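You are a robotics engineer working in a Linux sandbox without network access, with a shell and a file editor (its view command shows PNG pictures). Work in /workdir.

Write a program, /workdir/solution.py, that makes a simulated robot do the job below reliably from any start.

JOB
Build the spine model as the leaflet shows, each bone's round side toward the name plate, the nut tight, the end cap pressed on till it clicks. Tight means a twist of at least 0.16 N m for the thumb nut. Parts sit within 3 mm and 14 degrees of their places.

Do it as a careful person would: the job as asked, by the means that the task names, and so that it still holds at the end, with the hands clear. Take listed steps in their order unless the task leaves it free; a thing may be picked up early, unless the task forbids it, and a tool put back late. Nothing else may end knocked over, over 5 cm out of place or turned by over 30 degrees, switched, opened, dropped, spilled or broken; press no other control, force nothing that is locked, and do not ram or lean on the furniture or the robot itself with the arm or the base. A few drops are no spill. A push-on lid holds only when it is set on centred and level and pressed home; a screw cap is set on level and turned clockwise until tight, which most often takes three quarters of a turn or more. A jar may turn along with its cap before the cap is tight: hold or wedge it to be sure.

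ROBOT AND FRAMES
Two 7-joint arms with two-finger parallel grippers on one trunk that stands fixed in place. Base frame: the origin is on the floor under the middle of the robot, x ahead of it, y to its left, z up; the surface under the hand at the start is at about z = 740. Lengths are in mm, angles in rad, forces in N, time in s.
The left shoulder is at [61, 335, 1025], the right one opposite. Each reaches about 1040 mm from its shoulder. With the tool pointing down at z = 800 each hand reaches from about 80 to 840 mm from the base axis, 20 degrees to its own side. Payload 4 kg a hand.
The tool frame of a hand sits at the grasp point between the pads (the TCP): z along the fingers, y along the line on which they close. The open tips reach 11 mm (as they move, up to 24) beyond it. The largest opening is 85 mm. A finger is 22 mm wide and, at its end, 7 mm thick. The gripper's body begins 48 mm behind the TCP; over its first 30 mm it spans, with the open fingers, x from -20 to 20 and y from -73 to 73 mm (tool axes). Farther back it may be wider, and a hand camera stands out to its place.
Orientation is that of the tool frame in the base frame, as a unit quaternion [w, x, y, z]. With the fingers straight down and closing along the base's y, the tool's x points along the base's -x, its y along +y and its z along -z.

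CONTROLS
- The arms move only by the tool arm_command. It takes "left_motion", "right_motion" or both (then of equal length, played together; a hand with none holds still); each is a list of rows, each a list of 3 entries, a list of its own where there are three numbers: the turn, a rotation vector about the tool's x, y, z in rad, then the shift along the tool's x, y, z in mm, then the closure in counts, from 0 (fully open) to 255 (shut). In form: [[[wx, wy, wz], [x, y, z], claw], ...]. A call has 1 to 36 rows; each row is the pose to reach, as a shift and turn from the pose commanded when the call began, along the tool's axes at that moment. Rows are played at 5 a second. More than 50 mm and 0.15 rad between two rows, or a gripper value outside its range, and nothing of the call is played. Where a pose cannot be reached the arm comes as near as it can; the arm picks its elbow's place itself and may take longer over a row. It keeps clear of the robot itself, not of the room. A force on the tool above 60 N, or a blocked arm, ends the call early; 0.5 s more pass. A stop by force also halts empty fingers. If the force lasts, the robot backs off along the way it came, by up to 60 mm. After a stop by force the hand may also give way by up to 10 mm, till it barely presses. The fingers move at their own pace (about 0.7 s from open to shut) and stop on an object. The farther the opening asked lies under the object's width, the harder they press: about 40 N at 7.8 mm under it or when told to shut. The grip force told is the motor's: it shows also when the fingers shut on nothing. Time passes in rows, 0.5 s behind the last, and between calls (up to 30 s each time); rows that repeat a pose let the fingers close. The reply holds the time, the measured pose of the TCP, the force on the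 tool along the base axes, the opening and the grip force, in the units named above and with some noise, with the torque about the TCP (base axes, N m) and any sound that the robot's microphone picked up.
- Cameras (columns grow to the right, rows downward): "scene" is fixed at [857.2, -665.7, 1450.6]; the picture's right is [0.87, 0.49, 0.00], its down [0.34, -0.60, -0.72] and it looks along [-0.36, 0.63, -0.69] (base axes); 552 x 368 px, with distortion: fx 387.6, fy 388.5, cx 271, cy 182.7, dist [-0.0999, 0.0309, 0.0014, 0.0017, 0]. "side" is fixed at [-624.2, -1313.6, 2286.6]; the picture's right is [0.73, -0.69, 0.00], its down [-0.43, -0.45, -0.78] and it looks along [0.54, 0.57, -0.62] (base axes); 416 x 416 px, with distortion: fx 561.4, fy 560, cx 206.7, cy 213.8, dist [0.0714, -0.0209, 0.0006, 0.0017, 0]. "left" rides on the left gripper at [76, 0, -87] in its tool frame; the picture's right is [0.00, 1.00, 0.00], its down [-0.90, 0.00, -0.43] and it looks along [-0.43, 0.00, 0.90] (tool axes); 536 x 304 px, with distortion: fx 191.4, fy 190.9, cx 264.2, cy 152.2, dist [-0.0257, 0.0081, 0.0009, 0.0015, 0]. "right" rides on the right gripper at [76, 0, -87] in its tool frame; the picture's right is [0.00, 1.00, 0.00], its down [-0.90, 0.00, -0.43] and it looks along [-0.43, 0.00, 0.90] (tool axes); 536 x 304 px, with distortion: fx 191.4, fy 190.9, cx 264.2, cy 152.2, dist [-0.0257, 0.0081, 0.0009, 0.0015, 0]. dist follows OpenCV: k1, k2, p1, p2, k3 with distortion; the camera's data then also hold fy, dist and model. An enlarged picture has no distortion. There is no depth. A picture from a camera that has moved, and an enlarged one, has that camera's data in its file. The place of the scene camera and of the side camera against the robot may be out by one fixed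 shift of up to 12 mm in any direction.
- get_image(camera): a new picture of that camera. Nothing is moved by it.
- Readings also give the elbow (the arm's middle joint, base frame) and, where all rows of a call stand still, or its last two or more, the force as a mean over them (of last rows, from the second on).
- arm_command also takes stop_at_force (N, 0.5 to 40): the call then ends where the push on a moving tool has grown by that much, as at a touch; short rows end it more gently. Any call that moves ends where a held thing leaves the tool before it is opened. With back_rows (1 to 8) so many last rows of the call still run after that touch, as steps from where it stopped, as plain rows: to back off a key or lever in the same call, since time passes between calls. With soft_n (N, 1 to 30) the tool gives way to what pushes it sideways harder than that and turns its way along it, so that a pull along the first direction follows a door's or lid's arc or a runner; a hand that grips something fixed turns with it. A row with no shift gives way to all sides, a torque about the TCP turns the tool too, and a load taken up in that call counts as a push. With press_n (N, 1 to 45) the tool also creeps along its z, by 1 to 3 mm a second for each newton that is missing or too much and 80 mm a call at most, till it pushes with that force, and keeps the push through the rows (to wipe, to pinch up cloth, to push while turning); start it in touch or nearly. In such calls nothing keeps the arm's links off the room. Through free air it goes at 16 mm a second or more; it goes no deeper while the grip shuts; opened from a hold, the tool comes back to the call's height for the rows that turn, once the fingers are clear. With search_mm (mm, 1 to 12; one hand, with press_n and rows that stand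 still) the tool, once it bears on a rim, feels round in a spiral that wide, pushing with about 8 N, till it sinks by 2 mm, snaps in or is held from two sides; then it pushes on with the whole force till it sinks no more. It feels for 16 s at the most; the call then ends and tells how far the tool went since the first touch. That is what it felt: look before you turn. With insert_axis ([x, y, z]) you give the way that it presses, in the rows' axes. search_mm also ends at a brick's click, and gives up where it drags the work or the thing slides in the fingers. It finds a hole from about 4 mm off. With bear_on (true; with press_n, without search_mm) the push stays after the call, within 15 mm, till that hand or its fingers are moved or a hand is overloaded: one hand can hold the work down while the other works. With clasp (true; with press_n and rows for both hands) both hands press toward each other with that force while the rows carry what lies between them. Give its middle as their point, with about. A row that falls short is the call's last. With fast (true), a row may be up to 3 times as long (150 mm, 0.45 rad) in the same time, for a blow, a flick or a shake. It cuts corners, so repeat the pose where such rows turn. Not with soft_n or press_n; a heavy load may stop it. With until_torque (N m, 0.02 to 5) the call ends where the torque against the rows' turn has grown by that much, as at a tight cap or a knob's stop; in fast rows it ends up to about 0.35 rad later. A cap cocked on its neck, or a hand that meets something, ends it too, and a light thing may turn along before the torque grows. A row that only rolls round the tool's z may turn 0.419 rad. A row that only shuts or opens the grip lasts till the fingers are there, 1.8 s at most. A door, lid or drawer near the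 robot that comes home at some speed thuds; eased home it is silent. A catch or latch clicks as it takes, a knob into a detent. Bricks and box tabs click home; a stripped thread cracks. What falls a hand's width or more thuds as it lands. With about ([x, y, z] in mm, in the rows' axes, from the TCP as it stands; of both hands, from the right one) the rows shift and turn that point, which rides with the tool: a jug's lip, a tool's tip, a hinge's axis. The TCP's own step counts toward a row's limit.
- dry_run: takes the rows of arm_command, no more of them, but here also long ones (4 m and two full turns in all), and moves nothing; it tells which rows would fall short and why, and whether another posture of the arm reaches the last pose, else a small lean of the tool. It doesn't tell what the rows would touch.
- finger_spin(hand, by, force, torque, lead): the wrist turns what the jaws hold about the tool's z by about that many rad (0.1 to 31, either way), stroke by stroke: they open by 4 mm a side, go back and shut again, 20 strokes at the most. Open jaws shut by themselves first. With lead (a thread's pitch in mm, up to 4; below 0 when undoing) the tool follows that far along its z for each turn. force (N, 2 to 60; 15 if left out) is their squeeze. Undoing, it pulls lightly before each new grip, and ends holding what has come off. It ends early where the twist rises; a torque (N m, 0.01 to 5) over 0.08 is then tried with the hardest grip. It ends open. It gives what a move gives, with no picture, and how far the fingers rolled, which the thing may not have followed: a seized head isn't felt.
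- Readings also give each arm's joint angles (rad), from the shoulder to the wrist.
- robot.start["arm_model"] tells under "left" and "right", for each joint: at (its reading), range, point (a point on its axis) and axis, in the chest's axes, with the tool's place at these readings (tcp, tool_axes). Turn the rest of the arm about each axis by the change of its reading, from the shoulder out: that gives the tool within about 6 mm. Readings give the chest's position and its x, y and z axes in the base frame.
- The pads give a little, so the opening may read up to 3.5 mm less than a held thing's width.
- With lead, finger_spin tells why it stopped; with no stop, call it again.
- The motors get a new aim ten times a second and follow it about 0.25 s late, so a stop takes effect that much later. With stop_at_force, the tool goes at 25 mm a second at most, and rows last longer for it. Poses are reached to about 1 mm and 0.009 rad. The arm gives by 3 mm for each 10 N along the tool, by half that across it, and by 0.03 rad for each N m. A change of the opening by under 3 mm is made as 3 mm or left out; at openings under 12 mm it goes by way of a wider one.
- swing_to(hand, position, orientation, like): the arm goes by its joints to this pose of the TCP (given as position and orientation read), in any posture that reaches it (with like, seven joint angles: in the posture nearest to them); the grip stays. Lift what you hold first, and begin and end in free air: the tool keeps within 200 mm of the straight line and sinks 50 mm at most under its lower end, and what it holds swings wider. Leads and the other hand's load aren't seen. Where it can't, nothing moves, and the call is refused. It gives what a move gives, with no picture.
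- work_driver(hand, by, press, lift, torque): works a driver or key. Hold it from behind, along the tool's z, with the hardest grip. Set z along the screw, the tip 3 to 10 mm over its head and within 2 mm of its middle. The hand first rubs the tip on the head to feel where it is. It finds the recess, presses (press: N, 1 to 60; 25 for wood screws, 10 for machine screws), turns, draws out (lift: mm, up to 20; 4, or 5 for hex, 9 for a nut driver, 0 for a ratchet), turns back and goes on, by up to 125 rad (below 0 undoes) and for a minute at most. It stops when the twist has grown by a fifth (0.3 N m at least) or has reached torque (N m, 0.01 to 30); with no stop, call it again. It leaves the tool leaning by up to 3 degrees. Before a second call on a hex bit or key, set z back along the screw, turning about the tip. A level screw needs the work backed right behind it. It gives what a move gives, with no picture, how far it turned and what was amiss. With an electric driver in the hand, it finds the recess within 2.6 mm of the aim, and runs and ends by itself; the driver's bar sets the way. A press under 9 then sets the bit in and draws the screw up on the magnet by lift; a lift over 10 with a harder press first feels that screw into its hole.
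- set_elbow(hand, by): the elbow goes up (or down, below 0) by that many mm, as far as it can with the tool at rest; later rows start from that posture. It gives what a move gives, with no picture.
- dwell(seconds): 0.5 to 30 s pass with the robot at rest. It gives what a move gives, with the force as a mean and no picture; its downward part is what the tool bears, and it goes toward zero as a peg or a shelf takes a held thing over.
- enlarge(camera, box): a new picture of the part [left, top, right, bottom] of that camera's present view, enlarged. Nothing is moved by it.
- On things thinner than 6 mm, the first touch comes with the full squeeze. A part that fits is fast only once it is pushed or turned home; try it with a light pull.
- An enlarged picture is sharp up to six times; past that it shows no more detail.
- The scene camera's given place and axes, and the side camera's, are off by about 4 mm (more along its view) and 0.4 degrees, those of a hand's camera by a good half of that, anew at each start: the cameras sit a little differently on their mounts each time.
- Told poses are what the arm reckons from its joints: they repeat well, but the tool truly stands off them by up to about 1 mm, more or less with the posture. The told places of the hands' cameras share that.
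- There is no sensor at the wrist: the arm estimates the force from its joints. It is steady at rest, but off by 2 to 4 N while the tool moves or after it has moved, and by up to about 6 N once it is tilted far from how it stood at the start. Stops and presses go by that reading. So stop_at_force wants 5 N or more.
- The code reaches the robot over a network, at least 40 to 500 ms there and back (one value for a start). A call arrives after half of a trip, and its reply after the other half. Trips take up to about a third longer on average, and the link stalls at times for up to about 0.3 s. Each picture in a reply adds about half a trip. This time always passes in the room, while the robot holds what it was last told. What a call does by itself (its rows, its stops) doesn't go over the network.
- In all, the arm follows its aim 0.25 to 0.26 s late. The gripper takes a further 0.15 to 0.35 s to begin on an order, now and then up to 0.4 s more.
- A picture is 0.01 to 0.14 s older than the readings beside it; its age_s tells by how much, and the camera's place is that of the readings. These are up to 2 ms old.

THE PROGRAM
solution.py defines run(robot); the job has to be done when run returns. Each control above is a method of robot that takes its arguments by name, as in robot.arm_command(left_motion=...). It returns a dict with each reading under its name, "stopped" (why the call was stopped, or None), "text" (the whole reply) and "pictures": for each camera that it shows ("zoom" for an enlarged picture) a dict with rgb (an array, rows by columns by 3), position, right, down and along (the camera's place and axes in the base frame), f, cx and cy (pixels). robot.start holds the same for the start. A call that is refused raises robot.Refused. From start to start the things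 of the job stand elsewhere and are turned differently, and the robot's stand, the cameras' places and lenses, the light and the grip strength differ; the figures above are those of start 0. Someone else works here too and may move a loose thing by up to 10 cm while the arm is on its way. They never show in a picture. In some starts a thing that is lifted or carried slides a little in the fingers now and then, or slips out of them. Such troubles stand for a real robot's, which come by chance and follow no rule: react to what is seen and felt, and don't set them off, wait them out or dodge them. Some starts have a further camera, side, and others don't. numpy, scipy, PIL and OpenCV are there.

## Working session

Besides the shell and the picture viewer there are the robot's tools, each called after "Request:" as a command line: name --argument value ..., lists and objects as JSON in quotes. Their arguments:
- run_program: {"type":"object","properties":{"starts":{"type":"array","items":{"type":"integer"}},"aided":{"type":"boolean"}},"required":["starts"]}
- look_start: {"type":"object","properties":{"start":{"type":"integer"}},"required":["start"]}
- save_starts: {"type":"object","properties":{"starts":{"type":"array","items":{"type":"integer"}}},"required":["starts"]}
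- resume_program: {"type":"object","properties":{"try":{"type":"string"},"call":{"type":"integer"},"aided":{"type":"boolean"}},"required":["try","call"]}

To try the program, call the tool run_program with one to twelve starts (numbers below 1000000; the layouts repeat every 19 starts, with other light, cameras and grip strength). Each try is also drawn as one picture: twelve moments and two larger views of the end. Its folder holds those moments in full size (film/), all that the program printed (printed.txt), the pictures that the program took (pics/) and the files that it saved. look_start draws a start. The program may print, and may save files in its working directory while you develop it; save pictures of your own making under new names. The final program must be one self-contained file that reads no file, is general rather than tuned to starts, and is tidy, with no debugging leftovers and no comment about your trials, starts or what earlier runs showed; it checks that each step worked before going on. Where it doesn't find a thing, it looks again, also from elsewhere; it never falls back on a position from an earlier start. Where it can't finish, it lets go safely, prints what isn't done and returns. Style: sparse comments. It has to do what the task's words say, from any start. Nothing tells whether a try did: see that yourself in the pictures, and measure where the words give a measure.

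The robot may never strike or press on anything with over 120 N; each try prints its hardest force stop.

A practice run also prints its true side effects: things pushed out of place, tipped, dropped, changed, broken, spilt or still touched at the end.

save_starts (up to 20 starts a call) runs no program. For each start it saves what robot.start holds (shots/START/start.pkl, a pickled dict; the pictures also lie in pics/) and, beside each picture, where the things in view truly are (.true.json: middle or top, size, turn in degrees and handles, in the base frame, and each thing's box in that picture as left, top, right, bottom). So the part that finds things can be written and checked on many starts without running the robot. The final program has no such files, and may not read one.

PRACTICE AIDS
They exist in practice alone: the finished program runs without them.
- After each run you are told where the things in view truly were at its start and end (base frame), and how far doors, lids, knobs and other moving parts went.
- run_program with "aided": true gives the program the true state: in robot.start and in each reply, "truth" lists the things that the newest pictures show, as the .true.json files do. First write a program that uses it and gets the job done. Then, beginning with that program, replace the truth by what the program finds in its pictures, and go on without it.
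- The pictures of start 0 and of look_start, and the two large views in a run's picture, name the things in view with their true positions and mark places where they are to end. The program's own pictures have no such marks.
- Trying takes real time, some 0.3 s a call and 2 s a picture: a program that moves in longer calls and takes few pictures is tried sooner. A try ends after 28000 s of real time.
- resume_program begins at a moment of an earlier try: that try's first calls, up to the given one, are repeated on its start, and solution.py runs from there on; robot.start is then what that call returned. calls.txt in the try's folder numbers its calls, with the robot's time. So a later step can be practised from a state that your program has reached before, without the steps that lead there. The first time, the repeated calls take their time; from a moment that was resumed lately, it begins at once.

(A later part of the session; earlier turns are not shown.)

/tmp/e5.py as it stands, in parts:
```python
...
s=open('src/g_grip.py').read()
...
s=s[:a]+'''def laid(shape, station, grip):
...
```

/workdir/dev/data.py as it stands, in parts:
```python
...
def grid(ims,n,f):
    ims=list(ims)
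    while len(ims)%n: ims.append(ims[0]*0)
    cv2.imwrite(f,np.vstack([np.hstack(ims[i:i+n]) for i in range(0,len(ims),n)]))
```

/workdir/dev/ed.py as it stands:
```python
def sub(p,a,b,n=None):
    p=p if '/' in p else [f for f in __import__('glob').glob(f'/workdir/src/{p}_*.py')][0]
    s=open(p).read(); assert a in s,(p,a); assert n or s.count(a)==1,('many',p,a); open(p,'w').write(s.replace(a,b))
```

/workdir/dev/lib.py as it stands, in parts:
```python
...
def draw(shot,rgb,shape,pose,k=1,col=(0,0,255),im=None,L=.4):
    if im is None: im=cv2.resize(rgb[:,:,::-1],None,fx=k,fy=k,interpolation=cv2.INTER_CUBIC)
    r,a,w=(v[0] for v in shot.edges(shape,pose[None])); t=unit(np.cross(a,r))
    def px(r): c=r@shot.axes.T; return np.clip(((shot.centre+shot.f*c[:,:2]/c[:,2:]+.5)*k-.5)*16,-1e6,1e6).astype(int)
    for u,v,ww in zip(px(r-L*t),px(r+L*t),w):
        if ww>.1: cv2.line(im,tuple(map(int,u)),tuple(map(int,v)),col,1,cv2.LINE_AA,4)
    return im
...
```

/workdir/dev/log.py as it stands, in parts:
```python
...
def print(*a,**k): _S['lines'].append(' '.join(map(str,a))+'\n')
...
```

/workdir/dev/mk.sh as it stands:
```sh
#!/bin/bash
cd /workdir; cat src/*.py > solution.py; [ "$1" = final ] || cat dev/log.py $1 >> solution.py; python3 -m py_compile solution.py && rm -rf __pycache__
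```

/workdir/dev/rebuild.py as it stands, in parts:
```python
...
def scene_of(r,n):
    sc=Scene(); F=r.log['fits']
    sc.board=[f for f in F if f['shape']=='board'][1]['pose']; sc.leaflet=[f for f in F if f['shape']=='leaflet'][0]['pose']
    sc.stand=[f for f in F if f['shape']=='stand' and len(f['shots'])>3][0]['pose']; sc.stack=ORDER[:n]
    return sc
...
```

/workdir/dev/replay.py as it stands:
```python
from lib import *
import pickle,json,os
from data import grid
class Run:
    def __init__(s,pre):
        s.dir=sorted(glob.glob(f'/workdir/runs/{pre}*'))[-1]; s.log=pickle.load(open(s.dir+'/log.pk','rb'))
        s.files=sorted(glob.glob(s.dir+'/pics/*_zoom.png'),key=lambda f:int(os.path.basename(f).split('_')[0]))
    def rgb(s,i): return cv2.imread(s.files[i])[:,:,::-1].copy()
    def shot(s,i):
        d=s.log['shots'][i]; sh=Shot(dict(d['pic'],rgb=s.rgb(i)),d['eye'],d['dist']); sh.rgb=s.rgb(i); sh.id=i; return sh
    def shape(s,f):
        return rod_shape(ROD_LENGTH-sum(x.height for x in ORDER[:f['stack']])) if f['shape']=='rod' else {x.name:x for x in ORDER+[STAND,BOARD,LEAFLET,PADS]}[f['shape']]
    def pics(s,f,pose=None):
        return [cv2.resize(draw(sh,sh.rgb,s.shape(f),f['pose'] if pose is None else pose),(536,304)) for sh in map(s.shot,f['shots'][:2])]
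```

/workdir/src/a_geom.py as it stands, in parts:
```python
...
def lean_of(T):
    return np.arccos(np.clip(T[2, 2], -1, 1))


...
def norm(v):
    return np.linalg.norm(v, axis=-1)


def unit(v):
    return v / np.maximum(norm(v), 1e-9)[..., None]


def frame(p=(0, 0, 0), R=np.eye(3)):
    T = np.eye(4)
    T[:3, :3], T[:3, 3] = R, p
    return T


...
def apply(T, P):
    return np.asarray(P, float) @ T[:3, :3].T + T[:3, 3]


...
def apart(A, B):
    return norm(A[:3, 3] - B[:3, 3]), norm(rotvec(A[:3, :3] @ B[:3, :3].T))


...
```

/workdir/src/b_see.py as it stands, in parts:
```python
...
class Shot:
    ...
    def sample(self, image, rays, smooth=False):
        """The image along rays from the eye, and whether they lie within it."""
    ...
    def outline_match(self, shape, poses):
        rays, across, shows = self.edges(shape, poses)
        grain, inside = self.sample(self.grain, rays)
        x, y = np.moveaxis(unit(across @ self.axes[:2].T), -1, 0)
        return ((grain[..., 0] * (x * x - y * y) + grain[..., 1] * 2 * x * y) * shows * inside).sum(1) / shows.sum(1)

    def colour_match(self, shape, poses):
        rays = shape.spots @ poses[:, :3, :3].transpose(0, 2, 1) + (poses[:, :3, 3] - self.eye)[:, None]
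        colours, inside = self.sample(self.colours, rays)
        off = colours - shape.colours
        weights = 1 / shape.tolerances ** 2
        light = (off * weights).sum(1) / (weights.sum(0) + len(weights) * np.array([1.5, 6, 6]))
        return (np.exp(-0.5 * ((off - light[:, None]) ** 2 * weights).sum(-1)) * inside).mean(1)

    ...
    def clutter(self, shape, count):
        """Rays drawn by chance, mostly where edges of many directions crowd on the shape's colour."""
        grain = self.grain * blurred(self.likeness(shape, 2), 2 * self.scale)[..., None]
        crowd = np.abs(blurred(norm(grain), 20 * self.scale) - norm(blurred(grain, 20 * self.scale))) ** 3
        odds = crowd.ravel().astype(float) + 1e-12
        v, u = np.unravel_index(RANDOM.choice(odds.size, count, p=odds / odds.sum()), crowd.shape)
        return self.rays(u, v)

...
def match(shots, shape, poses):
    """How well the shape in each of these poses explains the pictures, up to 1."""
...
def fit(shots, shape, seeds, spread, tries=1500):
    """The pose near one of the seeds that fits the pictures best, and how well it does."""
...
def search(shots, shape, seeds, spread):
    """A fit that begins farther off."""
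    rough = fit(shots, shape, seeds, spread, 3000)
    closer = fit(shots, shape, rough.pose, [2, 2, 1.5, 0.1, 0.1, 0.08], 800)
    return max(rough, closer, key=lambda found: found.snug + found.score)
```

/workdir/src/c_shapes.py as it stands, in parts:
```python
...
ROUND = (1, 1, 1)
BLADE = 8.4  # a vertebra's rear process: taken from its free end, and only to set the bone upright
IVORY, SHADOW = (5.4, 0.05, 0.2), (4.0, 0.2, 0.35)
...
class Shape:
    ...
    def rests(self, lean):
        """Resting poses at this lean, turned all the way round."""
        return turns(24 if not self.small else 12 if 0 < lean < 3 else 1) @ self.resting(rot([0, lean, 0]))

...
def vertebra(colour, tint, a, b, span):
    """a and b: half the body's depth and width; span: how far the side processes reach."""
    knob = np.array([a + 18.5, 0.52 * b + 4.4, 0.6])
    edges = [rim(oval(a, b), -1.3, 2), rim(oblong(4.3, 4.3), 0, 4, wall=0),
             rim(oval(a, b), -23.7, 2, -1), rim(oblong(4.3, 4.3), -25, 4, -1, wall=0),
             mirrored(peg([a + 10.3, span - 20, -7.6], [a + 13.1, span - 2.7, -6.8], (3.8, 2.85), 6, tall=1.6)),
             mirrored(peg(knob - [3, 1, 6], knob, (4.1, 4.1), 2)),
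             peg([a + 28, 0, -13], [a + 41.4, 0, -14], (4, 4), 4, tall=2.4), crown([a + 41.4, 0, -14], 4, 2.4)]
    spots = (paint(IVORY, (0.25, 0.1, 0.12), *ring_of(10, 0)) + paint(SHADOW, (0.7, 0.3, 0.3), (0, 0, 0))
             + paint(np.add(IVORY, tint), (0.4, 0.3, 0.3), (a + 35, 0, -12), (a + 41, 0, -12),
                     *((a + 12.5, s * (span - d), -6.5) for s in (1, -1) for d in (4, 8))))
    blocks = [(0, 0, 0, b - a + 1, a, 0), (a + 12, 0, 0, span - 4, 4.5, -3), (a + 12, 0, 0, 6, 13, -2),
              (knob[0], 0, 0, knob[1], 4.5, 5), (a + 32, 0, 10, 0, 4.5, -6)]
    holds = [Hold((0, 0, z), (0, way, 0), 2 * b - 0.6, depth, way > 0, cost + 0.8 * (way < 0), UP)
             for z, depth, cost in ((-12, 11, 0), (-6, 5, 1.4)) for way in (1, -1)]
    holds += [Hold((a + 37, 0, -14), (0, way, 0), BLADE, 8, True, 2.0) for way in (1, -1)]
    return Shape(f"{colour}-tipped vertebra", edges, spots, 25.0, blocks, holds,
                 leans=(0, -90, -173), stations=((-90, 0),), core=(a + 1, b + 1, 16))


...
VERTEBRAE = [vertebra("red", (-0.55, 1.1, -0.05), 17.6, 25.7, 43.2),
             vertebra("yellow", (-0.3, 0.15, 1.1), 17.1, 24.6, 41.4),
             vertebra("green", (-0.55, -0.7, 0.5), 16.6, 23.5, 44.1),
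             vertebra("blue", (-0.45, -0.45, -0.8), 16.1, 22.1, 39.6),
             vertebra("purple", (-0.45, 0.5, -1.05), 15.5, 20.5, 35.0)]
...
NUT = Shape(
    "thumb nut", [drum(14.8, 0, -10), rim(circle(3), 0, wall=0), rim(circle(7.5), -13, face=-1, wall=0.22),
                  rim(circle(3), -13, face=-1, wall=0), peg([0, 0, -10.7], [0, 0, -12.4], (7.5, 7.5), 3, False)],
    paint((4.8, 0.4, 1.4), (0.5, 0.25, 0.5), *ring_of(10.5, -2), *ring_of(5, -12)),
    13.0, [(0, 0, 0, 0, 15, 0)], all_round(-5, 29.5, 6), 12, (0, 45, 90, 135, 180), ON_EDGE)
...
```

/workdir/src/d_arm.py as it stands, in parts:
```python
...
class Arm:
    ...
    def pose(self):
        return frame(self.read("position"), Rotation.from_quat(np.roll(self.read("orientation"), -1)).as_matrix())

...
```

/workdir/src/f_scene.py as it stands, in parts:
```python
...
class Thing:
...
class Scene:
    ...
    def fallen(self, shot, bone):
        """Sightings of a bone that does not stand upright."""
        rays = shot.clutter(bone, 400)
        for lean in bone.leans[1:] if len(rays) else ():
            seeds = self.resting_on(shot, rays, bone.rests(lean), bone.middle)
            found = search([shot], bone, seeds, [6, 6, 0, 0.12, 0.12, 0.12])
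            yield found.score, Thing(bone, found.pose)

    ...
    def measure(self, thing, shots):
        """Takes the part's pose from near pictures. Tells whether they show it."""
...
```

```bash
cd /workdir; for d in runs/039_start2 runs/039_start8; do echo == $d; awk '/SETUP/{p=1} p' $d/log.txt | grep -E "PICK|Trouble|slipped|measured|SURVEY|held|touch|HEARD|DRAG|STOP" | grep -v "disc" | sed 's/-tipped vertebra//' | cut -c1-150; done
```

```text
== runs/039_start2
[237|127] SURVEY #49 stand (552.3 -82.8 763) (0.1) gre(451 190) red(722 45) blu(398 91) pur(681 220) dis(434 -304) dis(580 33) dis(337 -418) dis(550 -
[266|134]   measured True sacrum (677.1 -236.4 778.7) (0 0 1) 0.64 # 49
[266|134] PICK sacrum right pitch 45 w 29.6 at (677.1 -236.4 778.7) lean 0 
[282|141] STOP arm_command stopped in row 3 (right hand): the held thing left the tool; the commanded pose is now the measured one
Trouble: the right hand was stopped (stopped in row 3 (right hand): the held thing left the tool; the commanded pose is now the measured one).
The sacrum slipped out of the fingers.
[283|142] STOP arm_command stopped in row 1 (right hand): the held thing left the tool; the commanded pose is now the measured one
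[360|189] SURVEY #72 stand (552.5 -83.2 763) (0) gre(452 188) pur(681 220) blu(398 91) red(722 46) dis(434 -304) dis(559 -204) dis(566 -300) dis(550 -
[394|196]   measured True sacrum (681.9 -280.1 778.7) (0 0 1) 0.65 # 72
[394|196] PICK sacrum left pitch 45 w 29.6 at (681.9 -280.1 778.7) lean 0 
[411|203]   held 29.6 22.5
[435|214]   touch (0.2 -0.6 4) (-2.4 -1.1 0)
[459|231]   held 33.7 22.4
[495|254]   measured True red-ti (721.9 46 761.5) (0 0 1) 0.67 # 86
[495|254] PICK red left pitch 15 w 50.8 at (721.9 46 761.5) lean 0 ASIDE
[511|261]   held 50.7 23.1
[533|274]   measured True red-ti (690.2 67.7 761.5) (0 0 1) 0.72 # 89
[533|274] PICK red left pitch 52 w 50.8 at (690.2 67.7 761.5) lean 0 
[549|281]   held 50.7 22.3
[614|315]   held 34.0 22.5
Trouble: the yellow is not to be seen.
[722|379] SURVEY #123 stand (551.9 -83 763) (-0.1) gre(452 188) pur(681 220) blu(398 91) dis(566 -300) dis(559 -204) dis(336 -417) dis(550 -398) ste(6
Trouble: the yellow is not to be seen.
[873|449] SURVEY #149 stand (552.4 -82.7 763) (0) gre(452 189) pur(681 220) blu(398 92) dis(566 -300) dis(336 -418) dis(550 -399) dis(559 -204) ste(69
[938|475]   measured True yellow (691.6 -385 789.4) (1 0.09 0.02) 0.38 # 155
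[938|475] PICK yellow right pitch 44 w 8.4 at (691.6 -385 789.4) lean 89 ASIDE
[956|482]   held 9.2 23.0
[970|487]   touch (-0.2 -0.1 3.7) (-1.6 -0.2 1.8)
[989|499]   measured True yellow (691.5 -385.5 761.5) (0 0 1) 0.6 # 158
[989|499] PICK yellow right pitch 52 w 48.6 at (691.5 -385.5 761.5) lean 0 
[1007|506]   held 48.8 22.3
== runs/039_start8
[302|161] SURVEY #50 stand (552.7 19.1 763) (0.4) gre(367 198) blu(573 265) pur(684 294) yel(671 -298) dis(495 -98) dis(565 -116) dis(565 -198) dis(46
[331|167]   measured True sacrum (677.2 -136.3 778.7) (0 0 1) 0.64 # 50
[331|167] PICK sacrum right pitch 45 w 29.6 at (677.2 -136.3 778.7) lean 0 
[347|174]   held 29.7 20.7
[370|185]   touch (-0.5 0.2 3.9) (-0.7 -0.5 -1.6)
[392|202]   held 34.0 20.9
[412|213]   touch (-0.2 0.1 4.8) (-1.1 -0.2 -1.2)
[432|225]   measured True red-ti (701 162.4 765.1) (0.12 -0.01 -0.99) 0.6 # 64
[432|225] PICK red left pitch 143 w 8.4 at (701 162.4 765.1) lean 173 ASIDE
[449|232]   held 9.2 21.4
[483|249]   measured False red-ti (701 162.4 789.5) (1 0 0) 0.02 # 67
Trouble: the red is not where it was seen.
[545|291] SURVEY #89 stand (552.6 19.1 763) (0.3) gre(367 198) pur(684 294) blu(573 265) yel(671 -298) dis(530 -415) dis(494 -98) dis(565 -198) dis(46
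[585|297]   measured True red-ti (704.4 164.3 789.7) (1 0.08 -0.01) 0.3 # 89
[585|297] PICK red right pitch 32 w 8.4 at (704.4 164.3 789.7) lean 90 ASIDE
[602|304]   held 9.2 20.6
[651|328]   measured True red-ti (704 163.7 761.5) (0 0 1) 0.69 # 92
[651|328] PICK red left pitch 52 w 50.8 at (704 163.7 761.5) lean 0 
[667|335]   held 50.8 20.0
[723|368]   held 46.7 20.5
[745|380]   touch (0.4 0.4 4.1) (1.4 -1.7 4.8)
[757|391]   measured True yellow (670.8 -299 761.5) (0 0 1) 0.69 # 106
[757|391] PICK yellow left pitch 52 w 48.6 at (670.8 -299 761.5) lean 0 
[774|398]   held 48.8 20.6
[799|411]   touch (0.4 0.2 4.2) (1.4 -0.9 4.3)
```

```bash
cd /workdir && export OMP_NUM_THREADS=1 OPENBLAS_NUM_THREADS=1 && sed -i 's/^BLADE = 8.4 /BLADE = 9.2 /' src/c_shapes.py && dev/mk.sh && cat > dev/t41.py <<'E'
from rebuild import *
ims=[]
for run,i,k,p in [('039_start2',155,1,[691.6,-385,749]),('039_start8',67,0,[704,164,749]),('039_start8',89,0,[704,164,749]),('038_start106',181,2,[481,331,749])]:
    r=Run(run); s=VERTEBRAE[k]; sh=[r.shot(i),r.shot(i+1)]
    f=search(sh,s,frame(p)@s.rests(-np.pi/2),[4,4,2,.1,.1,.12])
    print(run,i,round(f.score,2),round(f.snug,2),[(round(float(x.outline_match(s,f.pose[None])[0]),2),round(float(x.colour_match(s,f.pose[None])[0]),2)) for x in sh])
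    print(sh[0].sample(sh[0].colours,apply(f.pose,s.spots)-sh[0].eye)[0].round(1).tolist(), s.colours[-1].round(1))
    for x in sh: ims.append(draw(x,x.rgb,s,f.pose,k=1.3,L=.6)[:,160:-160])
grid(ims,4,'pics/p.png')
E
dev/py dev/t41.py | sed 's/\(\.[0-9]\)[0-9]\{4,\}/\1/g'
```

```text
039_start2 155 0.38 0.6 [(0.48, 0.69), (0.49, 0.71)]
[[5.3, 0.1, 0.2], [5.1, 0.2, 0.3], [4.9, 0.2, 0.4], [5.4, 0.1, 0.2], [5.4, 0.1, 0.2], [5.0, 0.3, 1.3], [5.0, 0.3, 1.5], [5.0, 0.3, 1.6], [5.0, 0.3, 1.6], [5.0, 0.3, 1.7], [5.0, 0.3, 1.6]] [5.1 0.2 1.3]
039_start8 67 0.31 0.63 [(0.4, 0.44), (0.49, 0.68)]
[[5.0, 0.1, 0.2], [5.5, 0.0, 0.1], [5.1, 0.1, 0.2], [4.9, 0.1, 0.3], [5.0, 0.1, 0.2], [4.8, 1.2, 0.2], [5.1, 0.8, 0.0], [4.9, 1.2, 0.1], [4.6, 1.2, 0.1], [4.5, 0.1, 0.1], [4.5, 0.1, 0.1]] [4.8 1.2 0.2]
039_start8 89 0.3 0.6 [(0.36, 0.59), (0.4, 0.82)]
[[5.1, 0.1, 0.3], [5.1, 0.1, 0.3], [5.0, 0.2, 0.3], [5.1, 0.2, 0.3], [5.1, 0.2, 0.3], [4.8, 1.1, 0.1], [4.6, 1.2, 0.1], [4.8, 1.2, 0.1], [4.6, 1.2, 0.2], [4.5, 0.0, 0.1], [4.5, 0.1, 0.1]] [4.8 1.2 0.2]
038_start106 181 0.45 0.61 [(0.54, 0.77), (0.56, 0.75)]
[[5.4, 0.1, 0.2], [5.3, 0.1, 0.2], [5.0, 0.2, 0.3], [5.4, 0.1, 0.2], [5.1, 0.2, 0.2], [4.9, -0.6, 0.6], [4.6, -0.6, 0.6], [4.6, -0.8, 0.8], [4.6, -0.6, 0.8], [4.6, -0.8, 0.6], [4.6, -0.8, 0.6]] [ 4.8 -0.6  0.7]
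```

View /workdir/pics/p.png

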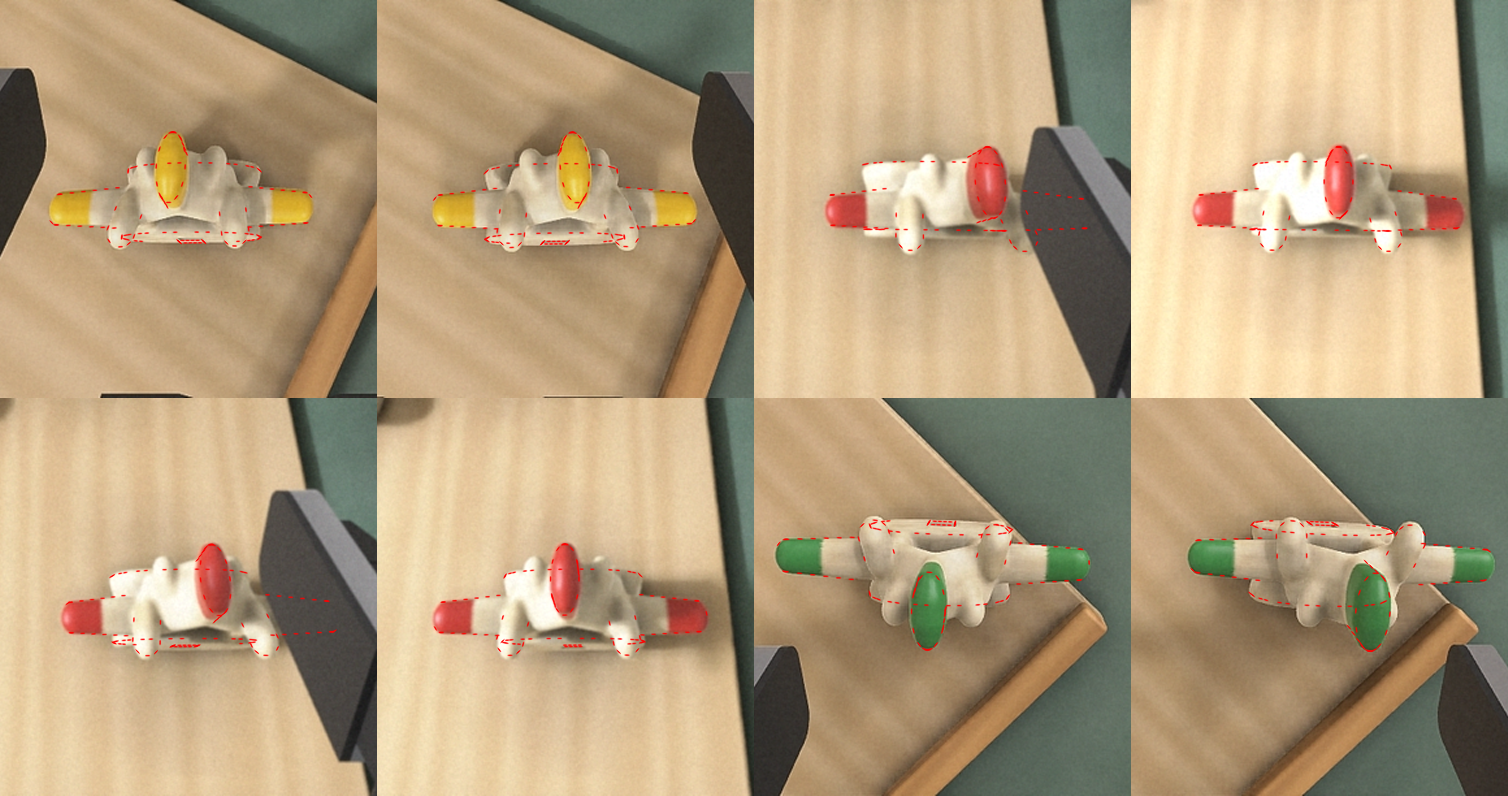

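```bash
cd /workdir && export OMP_NUM_THREADS=1 OPENBLAS_NUM_THREADS=1 && dev/py - <<'E'
from ed import sub
sub('c','''        core = np.float32(self.core)
        points = (self.points + np.float32([0, 0, self.height / 2])) / core
        past = (points * unit(rays / core)).sum(-1)
        return (past > 0.4) & (norm(points) ** 2 - past ** 2 < 1)
''','''        behind = False
        for centre, size in np.float32(self.cores):
            points = (self.points - centre) / size
            past = (points * unit(rays / size)).sum(-1)
            behind |= (past > 0.4) & (norm(points) ** 2 - past ** 2 < 1)
        return behind
''')
sub('c','core: the half axes of a ball-like body that hides the edges behind it.','cores: the middles and half axes of the ball-like bodies of a bone, which hide the edges behind them.')
sub('c','stations=(), core=None):','stations=(), cores=()):')
sub('c','self.holds, self.core = name, height, blocks, holds, core','self.holds, self.cores = name, height, blocks, holds, cores')
sub('c','        if self.core:','        if self.cores:')
sub('c','''blocks, holds,
                 leans=(0, -90, -173), stations=((-90, 0),), core=(a + 1, b + 1, 16))''','''blocks, holds, 1, (0, -90, -173), [(-90, 0)],
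                 [((0, 0, -12.5), (a + 1, b + 1, 16)), ((a + 16, 0, -13), (7, 20, 13))])''')
sub('c','core=(17, 32, 31))','cores=[((0, 0, -29.75), (17, 32, 31))])')
E
sed -i 's/\.core\b/.cores/g' src/*.py dev/*.py; dev/mk.sh; dev/py dev/t41.py | grep start; cat > dev/t42.py <<'E'
from rebuild import *
import time
for run,k,p,n in [('039_start2',1,[691.6,-385,789],4),('039_start8',0,[704,164,789],2)]:
    r=Run(run); sc=scene_of(r,n); s=VERTEBRAE[k]
    S=[f['shots'] for f in r.log['fits'] if f['shape']=='stand' and len(f['shots'])>3]
    for ids in S[1 if k else 2:]:
        out=[]
        for i in ids:
            sh=r.shot(i)
            if not sh.sample(sh.colours,(np.array(p)-sh.eye)[None])[1][0]: continue
            best=search([sh],s,frame([*p[:2],749])@s.rests(-np.pi/2),[4,4,1,.1,.1,.12])
            got=[(round(float(a),2),int(norm(t.middle-p))) for a,t in sc.fallen(sh,s)]
            rays=sh.clutter(s,400); d=norm((sh.eye+rays*(sh.eye[2]-p[2])-p)[:,:2])
            out.append(f"#{i} true {best.score:.2f} got {got[0]} near {(d<12).sum()}")
        print(run,*out,sep=' | ',flush=True)
E
timeout 500 dev/py dev/t42.py
```

```text
039_start2 155 0.46 0.65 [(0.58, 0.69), (0.59, 0.71)]
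039_start8 67 0.34 0.62 [(0.45, 0.43), (0.53, 0.69)]
039_start8 89 0.36 0.64 [(0.44, 0.59), (0.46, 0.82)]
038_start106 181 0.52 0.63 [(0.62, 0.77), (0.63, 0.75)]
039_start2 | #42 true 0.51 got (0.51, 1) near 87
039_start2 | #65 true 0.46 got (0.45, 0) near 41
039_start2 | #116 true 0.18 got (0.2, 3) near 73
039_start2 | #142 true 0.47 got (0.47, 1) near 90
039_start8 | #72 true 0.43 got (0.42, 1) near 41 | #73 true 0.45 got (0.44, 1) near 21
```

```bash
cd /workdir && export OMP_NUM_THREADS=1 OPENBLAS_NUM_THREADS=1 && cat > dev/t43.py <<'E'
from rebuild import *
import sys
V={}
for d in sorted(glob.glob('runs/038*'))[::2]:
    r=Run(os.path.basename(d)); sc=scene_of(r,0); done=set()
    for f in r.log['fits']:
        s=r.shape(f); key=(f['who'],s.name)
        if key in done or not(s.cores or s is NUT) or f['who'] not in('measure','pick','in_hand','mount') or f['score']<.25 or lean_of(f['pose'])>.3: continue
        done.add(key); sh=[r.shot(i) for i in f['shots']]; name=(f['who'],'vert' if 'vert' in s.name else s.name)
        if f['who']=='measure':
            t=Thing(s,f['pose']); ok=sc.measure(t,sh); p=t.pose
            if not ok or lean_of(p)>.3: print('BAD',d,f['shots'],s.name)
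            score=match(sh,s,p[None])[0]
        else: p,score,_=fit(sh,s,f['seeds'],f['spread'])
        V.setdefault(name,[]).append([score,score-f['score'],*apart(p,f['pose'])])
for k,v in V.items(): v=np.array(v); print(k,len(v),'min score %.2f change %.2f..%.2f  moved max %.1f mm %.1f deg'%(v[:,0].min(),v[:,1].min(),v[:,1].max(),v[:,2].max(),np.degrees(v[:,3].max())))
E
timeout 570 dev/py dev/t43.py
```

```text
('measure', 'sacrum') 6 min score 0.50 change -0.00..0.00  moved max 0.1 mm 0.2 deg
('pick', 'sacrum') 6 min score 0.48 change -0.00..0.01  moved max 0.2 mm 1.5 deg
('in_hand', 'sacrum') 6 min score 0.57 change -0.00..0.00  moved max 0.2 mm 0.1 deg
('mount', 'sacrum') 6 min score 0.35 change -0.00..0.05  moved max 0.3 mm 2.0 deg
('measure', 'vert') 28 min score 0.51 change -0.00..0.16  moved max 1.6 mm 10.2 deg
('pick', 'vert') 28 min score 0.36 change -0.00..0.05  moved max 0.5 mm 0.3 deg
('in_hand', 'vert') 27 min score 0.46 change -0.01..0.02  moved max 0.2 mm 0.3 deg
('mount', 'vert') 27 min score 0.33 change -0.00..0.02  moved max 0.4 mm 0.4 deg
('measure', 'thumb nut') 5 min score 0.77 change -0.06..-0.03  moved max 0.0 mm 60.5 deg
('pick', 'thumb nut') 5 min score 0.72 change -0.06..-0.01  moved max 0.1 mm 0.0 deg
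('in_hand', 'thumb nut') 5 min score 0.69 change -0.06..0.00  moved max 0.3 mm 0.0 deg
('mount', 'thumb nut') 5 min score 0.76 change -0.13..-0.01  moved max 0.1 mm 0.0 deg
```

```bash
cd /workdir && cp -r src bak/v9 && dev/mk.sh && awk 'length>120' src/*.py | wc -l; tail -3 solution.py | cut -c1-80
```

```text
0
    finally:
        _LOG['end']=_S['reply'].get('truth'); _pk.dump(_LOG,open('log.pk','wb'))
        _print('calls',_S['n'],'cpu',round(_time.process_time()-t0),'troubles',s
```

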